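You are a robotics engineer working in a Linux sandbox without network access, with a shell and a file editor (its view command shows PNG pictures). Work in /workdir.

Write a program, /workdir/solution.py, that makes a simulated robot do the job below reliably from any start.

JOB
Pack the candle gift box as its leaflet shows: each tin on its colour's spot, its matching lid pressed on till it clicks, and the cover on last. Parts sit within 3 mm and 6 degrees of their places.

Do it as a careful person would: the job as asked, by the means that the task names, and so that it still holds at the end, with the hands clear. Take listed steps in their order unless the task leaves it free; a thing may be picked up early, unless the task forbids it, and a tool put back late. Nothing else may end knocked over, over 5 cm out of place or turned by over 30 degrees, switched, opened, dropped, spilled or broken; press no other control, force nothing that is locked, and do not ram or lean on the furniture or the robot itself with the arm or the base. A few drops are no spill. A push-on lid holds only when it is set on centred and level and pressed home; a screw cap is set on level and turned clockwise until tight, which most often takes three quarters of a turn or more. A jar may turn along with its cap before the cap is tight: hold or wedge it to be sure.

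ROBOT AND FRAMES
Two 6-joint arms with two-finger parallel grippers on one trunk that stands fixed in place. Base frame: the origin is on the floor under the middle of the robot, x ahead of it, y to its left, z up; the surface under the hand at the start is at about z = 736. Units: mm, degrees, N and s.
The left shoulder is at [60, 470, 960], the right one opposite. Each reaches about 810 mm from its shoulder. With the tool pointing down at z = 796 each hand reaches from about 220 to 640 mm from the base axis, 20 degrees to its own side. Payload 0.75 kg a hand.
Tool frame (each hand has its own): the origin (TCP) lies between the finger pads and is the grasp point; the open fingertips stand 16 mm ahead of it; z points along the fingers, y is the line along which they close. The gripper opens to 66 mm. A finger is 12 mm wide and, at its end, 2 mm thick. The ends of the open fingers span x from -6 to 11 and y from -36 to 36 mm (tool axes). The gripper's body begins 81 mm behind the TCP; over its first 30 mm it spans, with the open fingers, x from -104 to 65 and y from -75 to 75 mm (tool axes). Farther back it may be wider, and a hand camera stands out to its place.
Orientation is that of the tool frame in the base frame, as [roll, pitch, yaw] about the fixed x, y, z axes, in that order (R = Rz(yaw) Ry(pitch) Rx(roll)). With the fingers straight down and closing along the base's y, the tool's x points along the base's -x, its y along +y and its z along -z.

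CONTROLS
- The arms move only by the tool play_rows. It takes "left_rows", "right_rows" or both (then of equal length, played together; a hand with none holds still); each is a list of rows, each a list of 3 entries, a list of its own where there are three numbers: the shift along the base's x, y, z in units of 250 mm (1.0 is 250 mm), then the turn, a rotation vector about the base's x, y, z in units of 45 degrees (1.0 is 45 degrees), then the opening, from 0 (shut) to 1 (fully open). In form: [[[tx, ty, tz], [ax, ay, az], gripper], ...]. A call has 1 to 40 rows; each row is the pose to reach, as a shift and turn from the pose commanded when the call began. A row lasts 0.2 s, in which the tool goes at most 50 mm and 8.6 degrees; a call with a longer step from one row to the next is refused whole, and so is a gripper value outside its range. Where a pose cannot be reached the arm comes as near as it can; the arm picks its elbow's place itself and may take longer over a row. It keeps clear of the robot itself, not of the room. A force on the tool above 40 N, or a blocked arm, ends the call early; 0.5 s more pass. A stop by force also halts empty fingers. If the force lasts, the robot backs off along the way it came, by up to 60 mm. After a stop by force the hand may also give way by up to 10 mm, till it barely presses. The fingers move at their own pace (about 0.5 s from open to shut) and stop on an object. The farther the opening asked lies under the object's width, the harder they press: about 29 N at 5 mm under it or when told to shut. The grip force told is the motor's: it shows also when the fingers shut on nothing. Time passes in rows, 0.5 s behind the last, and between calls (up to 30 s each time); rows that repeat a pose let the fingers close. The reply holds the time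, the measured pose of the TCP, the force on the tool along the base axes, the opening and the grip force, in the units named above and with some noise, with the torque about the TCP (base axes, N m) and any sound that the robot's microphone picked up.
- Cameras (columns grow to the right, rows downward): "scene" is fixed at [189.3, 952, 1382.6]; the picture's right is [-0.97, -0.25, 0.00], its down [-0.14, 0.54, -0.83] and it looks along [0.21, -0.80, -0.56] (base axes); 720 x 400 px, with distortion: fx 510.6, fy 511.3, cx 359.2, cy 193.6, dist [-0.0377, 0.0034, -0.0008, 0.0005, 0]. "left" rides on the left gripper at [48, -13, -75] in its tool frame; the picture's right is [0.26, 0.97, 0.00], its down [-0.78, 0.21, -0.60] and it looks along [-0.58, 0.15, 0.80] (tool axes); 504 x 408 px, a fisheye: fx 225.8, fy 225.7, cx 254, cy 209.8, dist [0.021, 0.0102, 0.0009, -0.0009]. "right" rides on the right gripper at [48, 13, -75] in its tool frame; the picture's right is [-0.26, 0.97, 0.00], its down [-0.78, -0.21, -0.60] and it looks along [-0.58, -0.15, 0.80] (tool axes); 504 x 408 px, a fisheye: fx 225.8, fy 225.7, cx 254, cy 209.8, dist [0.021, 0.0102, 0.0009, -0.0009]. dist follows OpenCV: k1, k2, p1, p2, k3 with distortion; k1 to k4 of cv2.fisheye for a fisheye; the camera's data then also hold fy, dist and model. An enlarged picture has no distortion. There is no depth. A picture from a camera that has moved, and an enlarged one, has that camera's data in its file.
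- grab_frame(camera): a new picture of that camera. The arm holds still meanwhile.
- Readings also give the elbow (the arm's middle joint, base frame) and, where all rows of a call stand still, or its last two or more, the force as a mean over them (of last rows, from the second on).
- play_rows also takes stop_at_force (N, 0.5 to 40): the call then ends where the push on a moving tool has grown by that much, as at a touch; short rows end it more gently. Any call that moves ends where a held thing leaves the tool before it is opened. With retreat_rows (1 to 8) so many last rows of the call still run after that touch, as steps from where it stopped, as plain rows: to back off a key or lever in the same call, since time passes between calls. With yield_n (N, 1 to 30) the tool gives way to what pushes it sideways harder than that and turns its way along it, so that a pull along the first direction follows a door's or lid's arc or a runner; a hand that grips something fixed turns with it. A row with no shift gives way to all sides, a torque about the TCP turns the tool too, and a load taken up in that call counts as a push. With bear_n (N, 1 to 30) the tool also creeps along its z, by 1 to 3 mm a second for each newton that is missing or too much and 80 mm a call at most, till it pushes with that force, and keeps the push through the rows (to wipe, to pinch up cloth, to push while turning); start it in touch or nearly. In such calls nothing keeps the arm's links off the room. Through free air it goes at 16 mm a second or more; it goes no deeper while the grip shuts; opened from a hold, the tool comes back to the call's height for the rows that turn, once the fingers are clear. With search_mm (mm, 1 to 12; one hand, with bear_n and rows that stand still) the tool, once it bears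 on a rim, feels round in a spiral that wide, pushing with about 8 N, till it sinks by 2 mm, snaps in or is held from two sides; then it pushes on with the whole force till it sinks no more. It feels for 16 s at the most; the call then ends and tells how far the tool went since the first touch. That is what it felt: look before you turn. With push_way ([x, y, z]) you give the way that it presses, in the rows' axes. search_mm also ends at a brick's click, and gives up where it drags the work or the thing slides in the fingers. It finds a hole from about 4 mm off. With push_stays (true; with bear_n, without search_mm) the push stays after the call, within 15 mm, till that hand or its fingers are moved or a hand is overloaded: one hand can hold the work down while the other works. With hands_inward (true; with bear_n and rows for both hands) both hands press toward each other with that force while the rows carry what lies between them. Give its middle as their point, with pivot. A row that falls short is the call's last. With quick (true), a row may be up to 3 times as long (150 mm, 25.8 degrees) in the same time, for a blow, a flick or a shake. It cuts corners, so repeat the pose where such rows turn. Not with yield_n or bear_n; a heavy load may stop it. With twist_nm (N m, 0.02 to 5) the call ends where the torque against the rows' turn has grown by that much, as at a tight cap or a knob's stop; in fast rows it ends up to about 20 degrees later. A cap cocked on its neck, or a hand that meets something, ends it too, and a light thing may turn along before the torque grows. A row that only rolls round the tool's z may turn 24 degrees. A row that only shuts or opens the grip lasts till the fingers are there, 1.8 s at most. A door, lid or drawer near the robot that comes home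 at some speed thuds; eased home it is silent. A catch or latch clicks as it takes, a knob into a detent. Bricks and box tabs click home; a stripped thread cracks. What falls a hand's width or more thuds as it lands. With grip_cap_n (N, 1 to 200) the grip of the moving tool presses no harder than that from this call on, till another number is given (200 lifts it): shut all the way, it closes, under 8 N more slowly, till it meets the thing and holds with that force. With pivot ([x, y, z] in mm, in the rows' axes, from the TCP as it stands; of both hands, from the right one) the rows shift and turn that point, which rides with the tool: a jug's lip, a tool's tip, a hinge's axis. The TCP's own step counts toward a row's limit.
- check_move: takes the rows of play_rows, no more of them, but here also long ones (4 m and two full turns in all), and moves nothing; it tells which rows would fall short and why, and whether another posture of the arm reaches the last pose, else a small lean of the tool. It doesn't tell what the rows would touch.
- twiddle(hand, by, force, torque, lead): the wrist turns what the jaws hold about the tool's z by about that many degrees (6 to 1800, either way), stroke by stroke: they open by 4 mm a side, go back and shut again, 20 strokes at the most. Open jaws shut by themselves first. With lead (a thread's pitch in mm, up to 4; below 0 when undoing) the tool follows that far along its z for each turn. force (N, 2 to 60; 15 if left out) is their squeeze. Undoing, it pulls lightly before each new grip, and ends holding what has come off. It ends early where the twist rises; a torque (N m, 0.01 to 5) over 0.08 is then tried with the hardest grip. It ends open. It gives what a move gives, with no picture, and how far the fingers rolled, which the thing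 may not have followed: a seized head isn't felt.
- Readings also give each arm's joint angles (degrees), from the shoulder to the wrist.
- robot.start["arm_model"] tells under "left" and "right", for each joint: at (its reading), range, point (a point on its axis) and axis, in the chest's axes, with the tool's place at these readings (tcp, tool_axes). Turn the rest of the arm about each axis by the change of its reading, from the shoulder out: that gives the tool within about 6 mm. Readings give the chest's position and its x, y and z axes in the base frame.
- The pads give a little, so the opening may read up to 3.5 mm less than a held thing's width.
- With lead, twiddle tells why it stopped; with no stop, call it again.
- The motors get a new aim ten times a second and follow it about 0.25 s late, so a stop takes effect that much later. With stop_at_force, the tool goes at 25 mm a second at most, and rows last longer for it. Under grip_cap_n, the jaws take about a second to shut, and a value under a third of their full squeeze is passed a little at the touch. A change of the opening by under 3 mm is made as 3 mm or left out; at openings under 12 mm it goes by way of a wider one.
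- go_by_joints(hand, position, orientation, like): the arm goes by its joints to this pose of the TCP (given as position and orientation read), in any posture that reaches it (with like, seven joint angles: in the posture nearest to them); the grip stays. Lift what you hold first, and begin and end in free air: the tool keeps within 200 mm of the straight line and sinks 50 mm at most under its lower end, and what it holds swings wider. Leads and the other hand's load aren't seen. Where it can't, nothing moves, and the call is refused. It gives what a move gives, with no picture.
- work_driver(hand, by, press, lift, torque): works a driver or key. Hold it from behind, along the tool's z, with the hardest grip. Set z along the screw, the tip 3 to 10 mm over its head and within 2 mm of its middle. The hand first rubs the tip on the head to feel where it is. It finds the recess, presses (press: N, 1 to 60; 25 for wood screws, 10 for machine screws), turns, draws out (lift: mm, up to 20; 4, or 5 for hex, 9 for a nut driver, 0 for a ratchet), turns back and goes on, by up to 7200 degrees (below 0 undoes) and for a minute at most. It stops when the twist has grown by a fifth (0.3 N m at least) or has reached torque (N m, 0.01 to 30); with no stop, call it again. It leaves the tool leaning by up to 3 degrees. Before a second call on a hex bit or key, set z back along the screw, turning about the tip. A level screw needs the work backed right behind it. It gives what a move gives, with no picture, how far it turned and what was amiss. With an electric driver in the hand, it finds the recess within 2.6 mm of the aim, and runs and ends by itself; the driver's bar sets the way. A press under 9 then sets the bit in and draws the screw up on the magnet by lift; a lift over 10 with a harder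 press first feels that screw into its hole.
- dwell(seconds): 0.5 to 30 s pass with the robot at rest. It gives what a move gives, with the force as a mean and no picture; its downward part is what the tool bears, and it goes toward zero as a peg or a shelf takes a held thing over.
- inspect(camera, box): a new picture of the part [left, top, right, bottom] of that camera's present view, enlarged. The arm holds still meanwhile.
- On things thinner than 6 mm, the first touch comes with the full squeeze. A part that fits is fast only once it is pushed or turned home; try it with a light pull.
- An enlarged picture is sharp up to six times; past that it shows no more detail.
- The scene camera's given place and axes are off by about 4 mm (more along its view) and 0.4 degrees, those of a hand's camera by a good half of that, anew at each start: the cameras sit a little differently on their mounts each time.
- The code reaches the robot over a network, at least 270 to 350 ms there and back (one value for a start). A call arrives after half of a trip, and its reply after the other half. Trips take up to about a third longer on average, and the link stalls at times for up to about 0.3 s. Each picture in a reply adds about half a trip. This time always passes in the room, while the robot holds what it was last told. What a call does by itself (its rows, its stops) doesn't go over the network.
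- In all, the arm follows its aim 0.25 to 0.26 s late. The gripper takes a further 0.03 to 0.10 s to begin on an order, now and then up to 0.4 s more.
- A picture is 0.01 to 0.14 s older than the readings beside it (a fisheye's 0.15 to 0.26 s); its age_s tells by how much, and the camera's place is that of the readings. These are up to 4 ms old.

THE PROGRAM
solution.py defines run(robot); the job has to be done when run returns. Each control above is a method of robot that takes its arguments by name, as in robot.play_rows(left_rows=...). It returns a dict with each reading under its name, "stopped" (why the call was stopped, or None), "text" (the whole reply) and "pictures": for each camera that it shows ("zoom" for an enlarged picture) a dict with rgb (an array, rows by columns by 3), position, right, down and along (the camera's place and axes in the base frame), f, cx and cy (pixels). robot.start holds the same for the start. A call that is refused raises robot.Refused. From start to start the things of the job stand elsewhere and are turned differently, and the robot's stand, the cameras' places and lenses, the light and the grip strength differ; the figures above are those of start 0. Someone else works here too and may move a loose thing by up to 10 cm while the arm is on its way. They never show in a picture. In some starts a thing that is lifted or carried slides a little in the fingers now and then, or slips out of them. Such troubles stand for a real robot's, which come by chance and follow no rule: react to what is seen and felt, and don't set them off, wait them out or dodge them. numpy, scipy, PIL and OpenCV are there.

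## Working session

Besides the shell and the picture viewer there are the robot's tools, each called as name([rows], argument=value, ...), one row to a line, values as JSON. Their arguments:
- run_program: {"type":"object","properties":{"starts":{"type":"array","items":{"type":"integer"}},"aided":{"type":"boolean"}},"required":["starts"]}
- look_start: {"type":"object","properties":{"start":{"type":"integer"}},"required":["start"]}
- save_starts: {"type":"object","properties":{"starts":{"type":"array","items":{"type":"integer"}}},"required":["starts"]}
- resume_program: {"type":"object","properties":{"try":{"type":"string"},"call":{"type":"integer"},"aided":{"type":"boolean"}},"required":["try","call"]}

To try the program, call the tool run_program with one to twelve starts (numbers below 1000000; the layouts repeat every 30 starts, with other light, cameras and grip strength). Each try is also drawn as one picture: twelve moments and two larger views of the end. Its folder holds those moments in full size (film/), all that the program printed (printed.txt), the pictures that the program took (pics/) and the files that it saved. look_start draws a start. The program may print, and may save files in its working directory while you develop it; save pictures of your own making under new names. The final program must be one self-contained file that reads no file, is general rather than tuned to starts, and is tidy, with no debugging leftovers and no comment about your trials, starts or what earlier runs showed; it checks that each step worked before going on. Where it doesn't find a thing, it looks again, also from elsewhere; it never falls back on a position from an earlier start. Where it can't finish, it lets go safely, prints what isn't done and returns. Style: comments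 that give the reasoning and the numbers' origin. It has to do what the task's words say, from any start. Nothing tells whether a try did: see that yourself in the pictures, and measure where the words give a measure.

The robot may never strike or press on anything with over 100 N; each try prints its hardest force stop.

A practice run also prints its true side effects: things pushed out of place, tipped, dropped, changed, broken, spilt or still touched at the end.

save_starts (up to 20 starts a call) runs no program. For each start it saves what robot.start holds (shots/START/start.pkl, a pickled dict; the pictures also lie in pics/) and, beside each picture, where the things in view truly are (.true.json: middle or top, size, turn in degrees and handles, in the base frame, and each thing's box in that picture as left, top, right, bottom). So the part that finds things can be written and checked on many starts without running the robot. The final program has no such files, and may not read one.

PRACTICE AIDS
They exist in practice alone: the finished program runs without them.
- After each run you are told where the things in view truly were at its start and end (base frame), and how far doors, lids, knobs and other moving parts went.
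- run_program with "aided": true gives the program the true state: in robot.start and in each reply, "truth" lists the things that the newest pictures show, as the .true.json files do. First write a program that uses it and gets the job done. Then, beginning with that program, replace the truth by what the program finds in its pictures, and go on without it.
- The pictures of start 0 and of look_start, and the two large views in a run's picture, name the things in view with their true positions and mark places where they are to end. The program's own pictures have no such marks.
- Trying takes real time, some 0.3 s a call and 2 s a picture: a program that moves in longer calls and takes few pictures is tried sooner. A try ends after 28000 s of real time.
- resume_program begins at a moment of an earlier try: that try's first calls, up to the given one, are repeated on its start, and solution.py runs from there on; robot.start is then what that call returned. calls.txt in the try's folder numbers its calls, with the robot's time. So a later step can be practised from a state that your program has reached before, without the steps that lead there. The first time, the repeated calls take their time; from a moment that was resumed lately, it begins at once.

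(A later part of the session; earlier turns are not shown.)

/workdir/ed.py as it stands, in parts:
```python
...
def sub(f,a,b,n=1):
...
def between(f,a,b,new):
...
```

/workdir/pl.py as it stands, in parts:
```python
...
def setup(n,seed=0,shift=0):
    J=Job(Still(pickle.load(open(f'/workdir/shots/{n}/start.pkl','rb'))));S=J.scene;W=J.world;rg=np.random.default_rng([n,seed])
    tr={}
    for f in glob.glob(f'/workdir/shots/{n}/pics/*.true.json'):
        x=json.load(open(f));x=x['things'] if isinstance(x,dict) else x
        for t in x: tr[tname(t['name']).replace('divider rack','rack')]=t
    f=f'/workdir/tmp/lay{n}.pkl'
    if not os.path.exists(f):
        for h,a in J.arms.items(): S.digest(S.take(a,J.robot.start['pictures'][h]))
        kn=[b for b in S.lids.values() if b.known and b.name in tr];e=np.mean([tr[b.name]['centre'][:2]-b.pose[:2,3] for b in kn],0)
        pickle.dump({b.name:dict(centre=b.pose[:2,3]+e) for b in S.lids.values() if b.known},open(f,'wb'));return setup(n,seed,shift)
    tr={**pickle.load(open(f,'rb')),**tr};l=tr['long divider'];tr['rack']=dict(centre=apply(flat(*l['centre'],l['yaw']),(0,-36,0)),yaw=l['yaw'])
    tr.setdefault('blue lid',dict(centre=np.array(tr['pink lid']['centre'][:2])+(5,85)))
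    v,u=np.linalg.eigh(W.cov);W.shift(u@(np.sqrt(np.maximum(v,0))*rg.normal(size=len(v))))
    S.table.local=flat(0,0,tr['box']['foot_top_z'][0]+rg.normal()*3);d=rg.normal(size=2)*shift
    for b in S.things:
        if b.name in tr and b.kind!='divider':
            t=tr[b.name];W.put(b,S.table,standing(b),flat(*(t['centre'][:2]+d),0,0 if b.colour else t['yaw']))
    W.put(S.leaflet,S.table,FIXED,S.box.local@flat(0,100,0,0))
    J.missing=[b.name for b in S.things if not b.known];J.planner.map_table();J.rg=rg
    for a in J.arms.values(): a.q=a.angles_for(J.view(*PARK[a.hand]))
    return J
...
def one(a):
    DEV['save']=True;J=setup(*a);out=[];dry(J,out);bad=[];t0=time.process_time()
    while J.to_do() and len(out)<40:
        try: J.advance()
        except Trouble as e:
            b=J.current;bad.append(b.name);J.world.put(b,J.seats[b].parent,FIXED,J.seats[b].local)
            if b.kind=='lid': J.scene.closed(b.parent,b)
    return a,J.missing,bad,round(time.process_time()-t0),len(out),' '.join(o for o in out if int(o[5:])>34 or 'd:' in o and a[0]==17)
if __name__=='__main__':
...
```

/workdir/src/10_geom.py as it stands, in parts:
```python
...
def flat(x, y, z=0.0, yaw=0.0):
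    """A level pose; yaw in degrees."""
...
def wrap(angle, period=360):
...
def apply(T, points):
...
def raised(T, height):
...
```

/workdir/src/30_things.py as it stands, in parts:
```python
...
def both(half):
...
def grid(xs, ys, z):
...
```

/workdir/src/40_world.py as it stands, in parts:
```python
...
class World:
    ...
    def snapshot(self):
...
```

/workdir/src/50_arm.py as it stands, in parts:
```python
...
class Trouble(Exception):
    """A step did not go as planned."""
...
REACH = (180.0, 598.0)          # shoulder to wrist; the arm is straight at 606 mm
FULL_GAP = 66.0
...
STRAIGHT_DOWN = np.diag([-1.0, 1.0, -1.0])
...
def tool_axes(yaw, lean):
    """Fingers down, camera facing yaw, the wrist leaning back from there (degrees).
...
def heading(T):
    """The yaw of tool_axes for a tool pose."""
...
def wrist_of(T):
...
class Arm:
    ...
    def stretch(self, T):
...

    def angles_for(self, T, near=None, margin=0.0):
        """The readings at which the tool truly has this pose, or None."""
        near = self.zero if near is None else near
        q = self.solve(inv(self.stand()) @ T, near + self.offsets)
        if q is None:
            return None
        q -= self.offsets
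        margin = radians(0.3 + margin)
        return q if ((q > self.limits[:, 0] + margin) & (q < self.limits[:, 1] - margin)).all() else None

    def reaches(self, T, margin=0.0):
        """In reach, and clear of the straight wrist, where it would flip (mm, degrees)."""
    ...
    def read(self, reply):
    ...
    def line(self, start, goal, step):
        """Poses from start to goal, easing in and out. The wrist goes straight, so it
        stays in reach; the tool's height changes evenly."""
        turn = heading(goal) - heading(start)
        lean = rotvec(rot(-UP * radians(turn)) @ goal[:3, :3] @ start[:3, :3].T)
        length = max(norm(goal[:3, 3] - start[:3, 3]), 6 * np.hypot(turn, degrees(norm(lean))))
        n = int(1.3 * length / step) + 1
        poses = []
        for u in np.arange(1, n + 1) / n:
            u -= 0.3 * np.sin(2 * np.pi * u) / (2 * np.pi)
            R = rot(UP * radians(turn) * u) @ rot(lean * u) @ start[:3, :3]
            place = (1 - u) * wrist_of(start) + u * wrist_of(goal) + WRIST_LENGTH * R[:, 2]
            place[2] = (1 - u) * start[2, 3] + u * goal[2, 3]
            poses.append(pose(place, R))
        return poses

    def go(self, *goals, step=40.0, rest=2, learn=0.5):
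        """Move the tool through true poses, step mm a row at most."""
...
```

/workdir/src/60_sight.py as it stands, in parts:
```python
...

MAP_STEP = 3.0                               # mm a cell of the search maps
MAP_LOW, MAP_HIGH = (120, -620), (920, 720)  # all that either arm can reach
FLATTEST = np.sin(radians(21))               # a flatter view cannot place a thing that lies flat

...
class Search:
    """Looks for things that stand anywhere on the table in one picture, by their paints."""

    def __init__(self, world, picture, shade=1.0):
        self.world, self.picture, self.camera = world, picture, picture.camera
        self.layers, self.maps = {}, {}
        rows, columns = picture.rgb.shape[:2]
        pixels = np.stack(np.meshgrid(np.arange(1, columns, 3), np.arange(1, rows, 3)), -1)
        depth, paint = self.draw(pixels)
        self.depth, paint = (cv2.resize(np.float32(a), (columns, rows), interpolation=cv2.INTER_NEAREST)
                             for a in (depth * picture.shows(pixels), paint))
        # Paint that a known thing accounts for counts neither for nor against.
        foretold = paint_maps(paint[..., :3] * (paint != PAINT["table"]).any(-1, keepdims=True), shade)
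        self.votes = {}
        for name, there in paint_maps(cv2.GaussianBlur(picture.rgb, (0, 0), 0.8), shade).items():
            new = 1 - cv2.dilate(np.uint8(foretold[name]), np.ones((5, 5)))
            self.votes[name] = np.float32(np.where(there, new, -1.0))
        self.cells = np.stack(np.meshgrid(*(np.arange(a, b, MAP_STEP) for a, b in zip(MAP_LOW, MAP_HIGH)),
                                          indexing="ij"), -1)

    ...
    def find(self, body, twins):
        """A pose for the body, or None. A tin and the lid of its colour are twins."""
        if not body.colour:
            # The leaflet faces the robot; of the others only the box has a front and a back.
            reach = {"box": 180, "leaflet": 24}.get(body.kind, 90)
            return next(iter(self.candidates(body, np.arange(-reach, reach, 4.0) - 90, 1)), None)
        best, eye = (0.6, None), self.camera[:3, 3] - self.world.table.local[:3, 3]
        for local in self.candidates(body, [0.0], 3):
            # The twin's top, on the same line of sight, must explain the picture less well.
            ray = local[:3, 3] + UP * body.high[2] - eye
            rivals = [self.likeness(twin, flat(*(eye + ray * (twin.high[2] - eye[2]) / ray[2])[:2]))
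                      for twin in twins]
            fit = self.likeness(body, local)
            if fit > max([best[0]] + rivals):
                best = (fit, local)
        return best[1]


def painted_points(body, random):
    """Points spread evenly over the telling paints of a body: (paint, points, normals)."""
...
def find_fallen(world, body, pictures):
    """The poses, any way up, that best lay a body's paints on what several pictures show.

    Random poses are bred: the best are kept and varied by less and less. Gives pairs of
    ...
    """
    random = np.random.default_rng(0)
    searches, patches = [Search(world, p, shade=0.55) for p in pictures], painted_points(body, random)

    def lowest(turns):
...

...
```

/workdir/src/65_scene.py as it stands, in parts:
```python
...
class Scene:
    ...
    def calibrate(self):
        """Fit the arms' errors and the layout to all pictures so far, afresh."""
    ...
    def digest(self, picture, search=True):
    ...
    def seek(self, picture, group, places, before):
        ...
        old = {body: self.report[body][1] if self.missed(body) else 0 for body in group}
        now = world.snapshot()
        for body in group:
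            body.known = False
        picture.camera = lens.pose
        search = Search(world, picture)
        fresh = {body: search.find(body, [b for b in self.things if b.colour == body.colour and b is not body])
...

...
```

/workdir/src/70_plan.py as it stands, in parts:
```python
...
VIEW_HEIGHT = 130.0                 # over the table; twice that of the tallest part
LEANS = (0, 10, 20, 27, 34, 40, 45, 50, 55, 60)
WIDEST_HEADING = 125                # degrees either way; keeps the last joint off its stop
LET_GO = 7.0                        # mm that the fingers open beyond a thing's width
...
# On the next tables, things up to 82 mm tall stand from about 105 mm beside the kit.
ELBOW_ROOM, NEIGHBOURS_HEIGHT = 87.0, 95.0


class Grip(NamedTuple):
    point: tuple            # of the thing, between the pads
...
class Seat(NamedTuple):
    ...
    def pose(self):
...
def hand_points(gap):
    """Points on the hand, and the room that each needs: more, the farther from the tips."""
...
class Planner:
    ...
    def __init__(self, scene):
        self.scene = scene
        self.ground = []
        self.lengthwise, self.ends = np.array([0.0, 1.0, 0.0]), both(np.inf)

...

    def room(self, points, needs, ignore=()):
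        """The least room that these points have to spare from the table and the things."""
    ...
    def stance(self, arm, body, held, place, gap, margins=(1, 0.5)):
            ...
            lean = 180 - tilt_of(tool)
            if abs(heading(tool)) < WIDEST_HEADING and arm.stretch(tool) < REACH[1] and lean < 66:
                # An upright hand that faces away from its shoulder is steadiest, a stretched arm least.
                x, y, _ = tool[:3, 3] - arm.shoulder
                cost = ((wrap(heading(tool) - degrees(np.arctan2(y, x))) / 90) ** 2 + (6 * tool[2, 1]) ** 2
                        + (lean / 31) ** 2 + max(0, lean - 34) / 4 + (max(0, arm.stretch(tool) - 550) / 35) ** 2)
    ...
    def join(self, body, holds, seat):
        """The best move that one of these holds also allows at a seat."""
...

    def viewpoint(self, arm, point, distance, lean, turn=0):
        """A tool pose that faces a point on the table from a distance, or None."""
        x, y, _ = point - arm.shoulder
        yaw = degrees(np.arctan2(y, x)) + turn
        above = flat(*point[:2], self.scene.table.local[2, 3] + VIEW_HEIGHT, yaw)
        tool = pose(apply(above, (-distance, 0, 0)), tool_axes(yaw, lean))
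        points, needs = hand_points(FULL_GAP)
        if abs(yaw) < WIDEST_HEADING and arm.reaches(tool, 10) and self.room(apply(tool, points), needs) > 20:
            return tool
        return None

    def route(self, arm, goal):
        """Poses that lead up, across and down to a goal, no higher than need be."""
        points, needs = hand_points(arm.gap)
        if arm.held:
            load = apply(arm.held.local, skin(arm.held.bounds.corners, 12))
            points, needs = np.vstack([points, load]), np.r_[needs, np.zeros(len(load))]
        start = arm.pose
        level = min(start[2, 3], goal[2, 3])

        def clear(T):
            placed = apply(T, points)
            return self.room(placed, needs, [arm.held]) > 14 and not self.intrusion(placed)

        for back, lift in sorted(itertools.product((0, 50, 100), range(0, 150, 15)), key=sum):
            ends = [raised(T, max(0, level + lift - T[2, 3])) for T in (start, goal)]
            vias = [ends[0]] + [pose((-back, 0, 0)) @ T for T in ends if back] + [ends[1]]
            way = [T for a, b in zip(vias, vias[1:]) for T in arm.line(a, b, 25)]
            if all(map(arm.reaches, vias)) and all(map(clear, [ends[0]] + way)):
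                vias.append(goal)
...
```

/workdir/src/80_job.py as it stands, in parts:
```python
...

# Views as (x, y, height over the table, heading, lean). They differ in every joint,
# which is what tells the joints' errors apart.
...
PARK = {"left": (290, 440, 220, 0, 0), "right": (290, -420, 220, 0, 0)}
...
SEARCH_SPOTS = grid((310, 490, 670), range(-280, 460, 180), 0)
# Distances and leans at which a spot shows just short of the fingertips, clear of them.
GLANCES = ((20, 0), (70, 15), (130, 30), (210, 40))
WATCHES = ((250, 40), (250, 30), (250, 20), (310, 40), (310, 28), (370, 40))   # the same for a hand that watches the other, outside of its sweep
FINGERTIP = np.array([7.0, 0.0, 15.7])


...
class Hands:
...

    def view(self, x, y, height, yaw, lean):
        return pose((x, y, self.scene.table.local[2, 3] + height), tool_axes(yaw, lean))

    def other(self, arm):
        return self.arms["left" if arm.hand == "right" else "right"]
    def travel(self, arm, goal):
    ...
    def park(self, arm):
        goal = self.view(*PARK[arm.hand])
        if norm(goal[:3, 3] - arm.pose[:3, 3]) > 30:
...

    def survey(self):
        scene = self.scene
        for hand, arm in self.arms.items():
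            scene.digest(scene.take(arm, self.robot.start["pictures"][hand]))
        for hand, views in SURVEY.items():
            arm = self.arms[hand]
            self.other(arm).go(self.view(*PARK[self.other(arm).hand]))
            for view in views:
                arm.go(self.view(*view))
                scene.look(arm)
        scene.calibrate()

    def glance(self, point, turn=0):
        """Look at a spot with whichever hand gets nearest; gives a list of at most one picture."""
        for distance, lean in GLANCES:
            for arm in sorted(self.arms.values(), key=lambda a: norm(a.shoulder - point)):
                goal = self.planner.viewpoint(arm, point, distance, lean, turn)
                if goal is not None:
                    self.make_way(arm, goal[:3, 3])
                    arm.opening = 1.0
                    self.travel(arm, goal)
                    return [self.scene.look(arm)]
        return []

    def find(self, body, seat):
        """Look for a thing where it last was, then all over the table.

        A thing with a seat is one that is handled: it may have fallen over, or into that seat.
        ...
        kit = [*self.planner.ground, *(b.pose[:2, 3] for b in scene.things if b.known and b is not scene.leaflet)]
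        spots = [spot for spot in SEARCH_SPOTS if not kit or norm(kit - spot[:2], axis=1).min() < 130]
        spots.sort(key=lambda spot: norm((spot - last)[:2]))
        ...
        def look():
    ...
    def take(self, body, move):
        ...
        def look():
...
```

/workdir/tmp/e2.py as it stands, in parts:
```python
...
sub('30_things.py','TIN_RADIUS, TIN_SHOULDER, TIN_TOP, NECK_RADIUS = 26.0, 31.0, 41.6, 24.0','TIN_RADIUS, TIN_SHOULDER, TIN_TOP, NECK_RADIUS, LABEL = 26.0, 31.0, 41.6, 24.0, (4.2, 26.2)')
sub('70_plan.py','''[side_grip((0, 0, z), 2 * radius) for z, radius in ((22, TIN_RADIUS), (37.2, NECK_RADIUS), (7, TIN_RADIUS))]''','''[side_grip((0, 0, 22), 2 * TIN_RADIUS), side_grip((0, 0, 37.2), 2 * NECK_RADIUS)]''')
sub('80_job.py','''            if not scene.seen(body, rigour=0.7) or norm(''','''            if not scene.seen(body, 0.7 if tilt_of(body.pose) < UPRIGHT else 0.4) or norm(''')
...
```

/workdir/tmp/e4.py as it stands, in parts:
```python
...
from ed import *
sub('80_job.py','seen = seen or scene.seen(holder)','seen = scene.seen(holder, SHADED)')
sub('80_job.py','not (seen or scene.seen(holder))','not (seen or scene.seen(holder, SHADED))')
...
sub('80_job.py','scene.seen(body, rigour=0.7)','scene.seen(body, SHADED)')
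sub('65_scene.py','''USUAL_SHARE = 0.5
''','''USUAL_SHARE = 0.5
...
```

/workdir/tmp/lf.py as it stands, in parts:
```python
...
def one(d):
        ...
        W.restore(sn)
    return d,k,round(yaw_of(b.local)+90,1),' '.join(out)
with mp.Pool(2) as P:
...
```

run_program(starts=[109], aided=true)

```text
start 109: the program ran to its end; ended at 1 s after 4 calls; force stops 0; side effects: none; picture: runs/028_start109/film.png
truly, at the start (base frame, mm): teal gift box middle [286.0, 844.0, 765.0], turned -45.0 degrees; long divider middle [54.0, 897.0, 768.0], turned -55.0 degrees; short divider middle [25.0, 877.0, 768.0], turned -55.0 degrees; short divider middle [-5.0, 857.0, 768.0], turned -55.0 degrees; purple candle tin middle [539.0, 697.0, 769.0], turned -89.0 degrees; pink candle tin middle [476.0, 515.0, 769.0], turned -68.0 degrees; yellow candle tin middle [604.0, 646.0, 769.0], turned -49.0 degrees; green candle tin middle [475.0, 634.0, 769.0], turned -34.0 degrees; blue candle tin middle [402.0, 709.0, 769.0], turned 2.0 degrees; orange candle tin middle [535.0, 575.0, 769.0], turned 0.0 degrees; long matchbox middle [199.0, 746.0, 770.0], turned -36.0 degrees; teal box cover middle [120.0, 1006.0, 777.0], turned -45.0 degrees; purple tin lid middle [288.0, 578.0, 756.0], turned -49.0 degrees; pink tin lid middle [420.0, 571.0, 756.0], turned -43.0 degrees; yellow tin lid middle [413.0, 440.0, 756.0], turned -49.0 degrees; green tin lid middle [251.0, 654.0, 756.0], turned -35.0 degrees
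truly, at the end (base frame, mm): teal gift box middle [286.0, 844.0, 765.0], turned -45.0 degrees; long divider middle [54.0, 897.0, 768.0], turned -55.0 degrees; short divider middle [25.0, 877.0, 768.0], turned -55.0 degrees; short divider middle [-5.0, 857.0, 768.0], turned -55.0 degrees; purple candle tin middle [539.0, 697.0, 769.0], turned -89.0 degrees; pink candle tin middle [476.0, 515.0, 769.0], turned -68.0 degrees; yellow candle tin middle [604.0, 646.0, 769.0], turned -49.0 degrees; green candle tin middle [475.0, 634.0, 769.0], turned -34.0 degrees; blue candle tin middle [402.0, 709.0, 769.0], turned 2.0 degrees; orange candle tin middle [535.0, 575.0, 769.0], turned 0.0 degrees; long matchbox middle [199.0, 746.0, 770.0], turned -36.0 degrees; teal box cover middle [120.0, 1006.0, 777.0], turned -45.0 degrees; purple tin lid middle [288.0, 578.0, 756.0], turned -49.0 degrees; pink tin lid middle [420.0, 571.0, 756.0], turned -43.0 degrees; yellow tin lid middle [413.0, 440.0, 756.0], turned -49.0 degrees; green tin lid middle [251.0, 654.0, 756.0], turned -35.0 degrees
y left hand would fall short: row 24, 25, 26, 27, 28, 29, 30 (row 24: the arm would meet the robot's body; short by 12.0 mm and 0.0 degrees; no clear posture reaches the last pose from here)
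x left hand would fall short: row 21, 22, 23, 24, 25, 26, 27, 28, 29, 30 (row 21: the arm would meet the robot's body; short by 4.0 mm and 0.0 degrees; no clear posture reaches the last pose from here)
z left hand would fall short: row 16, 17, 18, 19, 20, 21, 22, 23, 24, 25, 26, 27, 28, 29, 30 (row 16: the arm would meet the robot's body; short by 5.0 mm and 0.0 degrees; no clear posture reaches the last pose from here)
d left hand would fall short: row 20, 21, 22, 23, 24, 25, 26, 27, 28, 29, 30 (row 20: the arm would meet the robot's body; short by 9.0 mm and 0.0 degrees; no clear posture reaches the last pose from here)
```

```bash
cd /workdir && cp -r src old/src_before_stands && cat > tmp/e6.py <<'EOF'
import sys;sys.path.insert(0,'/workdir')
from ed import *
# --- arm: headings relative to the arm's own bearing
sub('50_arm.py','''    def angles_for(self, T, near=None, margin=0.0):
        """The readings at which the tool truly has this pose, or None."""
        near = self.zero if near is None else near
''','''    def bearing(self, point):
        """The direction from the shoulder to a point (degrees)."""
        x, y, _ = point - self.shoulder
        return degrees(np.arctan2(y, x))

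    def swivels(self, T):
        """A heading's two parts: the turn of the whole arm, and that of the hand on it."""
        bearing = self.bearing(wrist_of(T))
        return bearing, wrap(heading(T) - bearing)

    def angles_for(self, T, near=None, margin=0.0):
        """The readings at which the tool truly has this pose, or None."""
        if near is None:    # elbow up, hand down
            bearing, roll = self.swivels(T)
            near = radians([-bearing, 15, 85, 0, 80, roll])
''')
sub('50_arm.py','turn = heading(goal) - heading(start)','turn = sum(self.swivels(goal)) - sum(self.swivels(start))')
sub('70_plan.py','''WIDEST_HEADING = 125                # degrees either way; keeps the last joint off its stop''','''WIDEST_ROLL = 150                   # degrees either way; keeps the last joint off its stop at 175''')
sub('70_plan.py','''            if abs(heading(tool)) < WIDEST_HEADING and arm.stretch(tool) < REACH[1] and lean < 66:
                # An upright hand that faces away from its shoulder is steadiest, a stretched arm least.
                x, y, _ = tool[:3, 3] - arm.shoulder
                cost = ((wrap(heading(tool) - degrees(np.arctan2(y, x))) / 90) ** 2 + (6 * tool[2, 1]) ** 2''','''            if lean < 66 and arm.stretch(tool) < REACH[1] and abs(arm.swivels(tool)[1]) < WIDEST_ROLL:
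                # An upright hand that faces away from its shoulder is steadiest, a stretched arm least.
                cost = ((wrap(heading(tool) - arm.bearing(tool[:3, 3])) / 90) ** 2 + (6 * tool[2, 1]) ** 2''')
between('70_plan.py','''        self.ground = []
''','    def room(','''        self.frame = np.eye(4)      # of the row of tables: x along the foot of their leaflets, y to the wall
        self.ends = both(np.inf)    # of this table's share of that row
        self.ground = []            # points that are sure to be on the table

    def map_table(self):
        """The table's edges are not known, but it must reach at least between the parts."""
        scene = self.scene
        x, y, _ = sum(b.pose[:3, 0] for b in (scene.box, scene.cover, scene.rack, scene.leaflet))
        self.frame = flat(*scene.leaflet.pose[:3, 3], degrees(np.arctan2(y, x)))
        kit = np.vstack([apply(inv(self.frame) @ b.pose, b.corners) for b in scene.things])[:, 0]
        self.ends = kit.min() - ELBOW_ROOM, kit.max() + ELBOW_ROOM
        hull = ConvexHull([b.pose[:2, 3] for b in scene.things if b is not scene.leaflet])
        cells = grid(*(np.arange(a, b, 10) for a, b in zip(hull.min_bound - 7, hull.max_bound + 7)), 1)
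        self.ground = cells[(cells @ hull.equations.T).max(1) < 8, :2]

    def intrusion(self, points):
        """How deep points lie round the robot's stand, its arms' feet or the neighbours' things."""
        x, y, z = points[:, 0], np.abs(points[:, 1]), points[:, 2]
        shoulder, (along, _, up) = self.scene.arms["left"].shoulder, apply(inv(self.frame), points).T
        stand = (STAND - np.c_[x, y, z]).min(1)
        foot = np.minimum(FOOT_RADIUS - np.hypot(x - shoulder[0], y - shoulder[1]), shoulder[2] - z)
        beside = np.minimum(np.maximum(self.ends[0] - along, along - self.ends[1]), NEIGHBOURS_HEIGHT - up)
        return max(0, stand.max(), foot.max(), beside.max())

''')
sub('70_plan.py','''ELBOW_ROOM, NEIGHBOURS_HEIGHT = 87.0, 95.0
''','''ELBOW_ROOM, NEIGHBOURS_HEIGHT = 87.0, 95.0
# The upper front corner of the plate that the arms stand on, as check_move tells it.
STAND, FOOT_RADIUS = np.array([175.0, 615.0, 840.0]), 95.0
''')
between('70_plan.py','    def viewpoint(','    def route(','''    def viewpoint(self, arm, point, distance, lean, turn=0):
        """A tool pose that faces a point on the table from a distance, or None."""
        yaw = arm.bearing(point) + turn
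        height = self.scene.table.local[2, 3] + VIEW_HEIGHT + 0.2 * max(0, distance - 280)
        tool = pose(apply(flat(*point[:2], height, yaw), (-distance, 0, 0)), tool_axes(yaw, lean))
        points, needs = hand_points(FULL_GAP)
        placed = apply(tool, points)
        _, back, up = apply(inv(self.frame), placed).T
        before_leaflets = (back < up * np.tan(SHEET_LEAN) - 20).all()
        if (before_leaflets and abs(arm.swivels(tool)[1]) < WIDEST_ROLL and arm.reaches(tool, 10)
                and self.room(placed, needs) > 20 and not self.intrusion(placed - 35 * UP)):
            return tool
        return None

    def varied_views(self, arm, spots, count):
        """Views of some spots that differ in every joint, which is what tells the joints' errors apart."""
        tools = []
        for distance, lean in GLANCES + WATCHES:
            if distance < 150 or len(tools) < 4 * count:    # far views only for want of near ones
                views = (self.viewpoint(arm, spot, distance, lean, turn) for spot in spots for turn in range(-60, 61, 15))
                tools += [tool for tool in views if tool is not None]
        angles = np.array([arm.q] + [arm.angles_for(tool) for tool in tools])
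        angles /= angles.std(0) + radians(5)
        chosen = [0]
        for _ in range(min(count, len(tools))):
            chosen.append(norm(angles[:, None] - angles[chosen], axis=2).min(1).argmax())
        return sorted((tools[i - 1] for i in chosen[1:]), key=heading)

''')
sub('70_plan.py','[pose((-back, 0, 0)) @ T for T in ends if back]','[pose(-back * self.frame[:3, 1]) @ T for T in ends if back]')
# --- search maps round the box
sub('60_sight.py','''MAP_STEP = 3.0                               # mm a cell of the search maps
MAP_LOW, MAP_HIGH = (120, -620), (920, 720)  # all that either arm can reach
FLATTEST = np.sin(radians(21))               # a flatter''','''MAP_STEP, MAP_REACH = 3.0, 560.0    # mm: a cell of the search maps, and half of their side
FLATTEST = np.sin(radians(21))      # a flatter''')
sub('60_sight.py','''    """Looks for things that stand anywhere on the table in one picture, by their paints."""

    def __init__(self, world, picture, shade=1.0):''','''    """Looks in one picture for things that stand on the table round some point, by their paints."""

    def __init__(self, world, picture, middle, shade=1.0):''')
sub('60_sight.py','''        self.cells = np.stack(np.meshgrid(*(np.arange(a, b, MAP_STEP) for a, b in zip(MAP_LOW, MAP_HIGH)),
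                                          indexing="ij"), -1)''','''        span = np.arange(-MAP_REACH, MAP_REACH, MAP_STEP)
        self.cells = middle[:2] + np.stack(np.meshgrid(span, span, indexing="ij"), -1)''')
sub('60_sight.py','''    searches, patches = [Search(world, p, shade=0.55) for p in pictures], painted_points(body, random)''','''    searches = [Search(world, picture, body.pose[:3, 3], shade=0.55) for picture in pictures]
    patches = painted_points(body, random)''')
sub('60_sight.py','{"box": 180, "leaflet": 24}','{"box": 180, "leaflet": 72}')
sub('60_sight.py','# The leaflet faces the robot; of','# The leaflet faces the robot, more or less; of')
sub('65_scene.py','search = Search(world, picture)','search = Search(world, picture, middle)')
sub('65_scene.py','''        now = world.snapshot()
        for body in group:
            body.known = False
''','''        now, middle = world.snapshot(), (self.box if self.box.known else lens).pose[:3, 3]
        for body in group:
            body.known = False
''')
# --- survey
between('80_job.py','# Views as (x, y','FINGERTIP = ','''# Close to its shoulder and this high over the table, a hand is out of everything's way.
PERCH_RADIUS, PERCH_HEIGHT = 235.0, 220.0
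''')
sub('70_plan.py','''LEANS = (0, 10''','''# Distances and leans at which a spot shows just short of the fingertips, clear of them.
GLANCES = ((20, 0), (70, 15), (130, 30), (210, 40))
# The same for a hand that watches the other from outside of its sweep.
WATCHES = ((250, 40), (250, 30), (250, 20), (310, 40), (310, 28), (370, 40), (450, 42), (540, 44), (640, 46))
LEANS = (0, 10''')
between('80_job.py','    def view(self','    def other(','''    def perch(self, arm, yaw=0):
        above = flat(*arm.shoulder[:2], self.scene.table.local[2, 3] + PERCH_HEIGHT, yaw)
        return above @ pose((PERCH_RADIUS, 0, 0), STRAIGHT_DOWN)

''')
sub('80_job.py','goal = self.view(*PARK[arm.hand])','goal = self.perch(arm)')
between('80_job.py','    def survey(','    def glance(','''    def survey(self):
        """Find the box, then view the table round it with both hands, which also calibrates them."""
        scene, planner = self.scene, self.planner
        for hand, arm in self.arms.items():
            scene.digest(scene.take(arm, self.robot.start["pictures"][hand]))
        for arm in self.arms.values():
            arm.go(self.perch(arm))
        for yaw, arm in itertools.product((0, 35, -35, 70, -70), self.arms.values()):
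            if not scene.box.known:
                arm.go(raised(self.perch(arm, yaw), 80))
                scene.look(arm)
        if not scene.box.known:
            raise Trouble("the box is nowhere to be seen")
        for arm in sorted(self.arms.values(), key=lambda a: norm(a.shoulder - scene.box.pose[:3, 3])):
            # Till the leaflet is found, it is taken to stand right behind the box.
            planner.frame = scene.leaflet.pose if scene.leaflet.known else scene.box.pose @ flat(0, BOX_HALF[1])
            self.park(self.other(arm))
            for view in planner.varied_views(arm, self.spots((-110, -30)), 7):
                self.travel(arm, view)
                scene.look(arm)
        scene.calibrate()

    def spots(self, depths):
        """Spots along the table, so far behind the box. A view takes in some 200 mm round its spot."""
        return apply(self.scene.box.pose, grid(range(-240, 401, 160), depths, 0))

''')
sub('80_job.py','for spot in SEARCH_SPOTS if not kit or norm','for spot in self.spots((-150, 10, 170)) if norm')
EOF
python tmp/e6.py
python - <<'EOF'
import re
t=open('/workdir/pl.py').read()
t=t.replace("tr.setdefault('blue lid',dict(centre=np.array(tr['pink lid']['centre'][:2])+(5,85)))","B=flat(0,0,0,tr['box']['yaw']);tr.setdefault('blue lid',dict(centre=np.array(tr['pink lid']['centre'][:2])+apply(B,(-85,5,0))[:2]));tr.setdefault('orange lid',dict(centre=(np.array(tr['purple lid']['centre'][:2])+tr['yellow lid']['centre'][:2])/2))")
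t=t.replace("J.view(*PARK[a.hand])","J.perch(a)")
t=t.replace("' '.join(o for o in out if int(o[5:])>34 or 'd:' in o and a[0]==17)","' '.join(out)")
open('/workdir/pl.py','w').write(t)
EOF
time python pl.py '[(n,0,0) for n in (70,72,100,109,121,17)]' v | cut -c1-330
```

```text
(70, 0, 0) [] ['cover'] 5 16 lod:r34 fid:r20 sed:r20 ort:r0 blt:r0 grt:r0 yet:r0 pit:r0 put:r10 orl:r0 bll:r0 grl:r0 yel:r0 pil:r0 pul:r10 mam:r0
(72, 0, 0) [] [] 17 25 lod:l40 Bod:l27 Bod:l27 fid:l40 sed:l20 ort:r20 blt:r27 grt:r10 grt:l10 yet:r40 pit:r0 pit:l34 put:r27 put:l27 orl:r20 bll:r27 grl:r20 grl:l10 yel:r27 pil:r0 pil:l34 pul:r0 pul:l27 mam:r20 coc:l50
(100, 0, 0) [] ['cover'] 57 16 lod:r40 fid:r34 sed:r34 ort:r0 blt:r0 grt:r10 yet:r0 pit:r0 put:r10 orl:r0 bll:r0 grl:r10 pil:r0 pul:r10 yel:r27 mam:r0
(109, 0, 0) [] [] 4 17 lod:l0 fid:l10 sed:l10 ort:l0 blt:l0 grt:l0 yet:l10 pit:l0 put:l0 orl:l0 bll:l0 grl:l0 yel:l0 pil:l0 pul:l0 mam:l0 coc:l0
(121, 0, 0) [] ['long divider', 'matchbox', 'cover'] 27 21 Bod:l40 fid:l34 sed:l27 ort:r34 blt:r20 blt:l27 grt:r10 grt:l20 pit:r0 pit:l40 put:r34 put:l27 yet:r45 orl:r34 bll:r10 bll:l27 grl:l34 pul:l34 yel:r45 pil:r0 pil:l40
(17, 0, 0) [] [] 16 23 lod:l34 Bod:l34 Bod:l20 fid:l20 fid:r34 sed:l20 ort:r20 blt:r27 grt:r34 pit:r34 put:r34 put:l34 yet:r45 orl:r20 bll:r27 grl:r34 yel:r27 pil:r34 pul:r0 pul:l34 mam:l27 mam:r20 coc:l34
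    yellow lid intr 6 cost 6 head -30
    orange lid intr 3 cost 5 head -90
    yellow lid intr 57 cost 61 head -90
    long divider intr 0 cost 17 head -93
    first short divider intr 0 cost 18 head -93
    cover intr 0 cost 15 head -90
    pink lid intr 0 cost 16 head 30
    first short divider intr 0 cost 15 head -85
real	1m11.477s
user	2m17.182s
sys	0m0.332s
```

```bash
cd /workdir && wc -l src/*.py && ls
```

```text
    16 src/00_head.py
   120 src/10_geom.py
    96 src/20_solids.py
   177 src/30_things.py
   283 src/40_world.py
   320 src/50_arm.py
   182 src/60_sight.py
   293 src/65_scene.py
   336 src/70_plan.py
   355 src/80_job.py
   244 src/90_run.py
  2422 total
build.py
cal.py
dev.py
devtail.py
ed.py
ev.py
exp_fall.py
exp_uncover.py
fal.py
lib.py
low.py
mb.py
mont.py
n.sh
old
ov.py
pics
pl.py
pl2.py
rp.py
rp2.py
rr.py
runs
shots
sl.py
solution.py
src
st.py
start0
tmp
tr.py
tt.py
why.py
```

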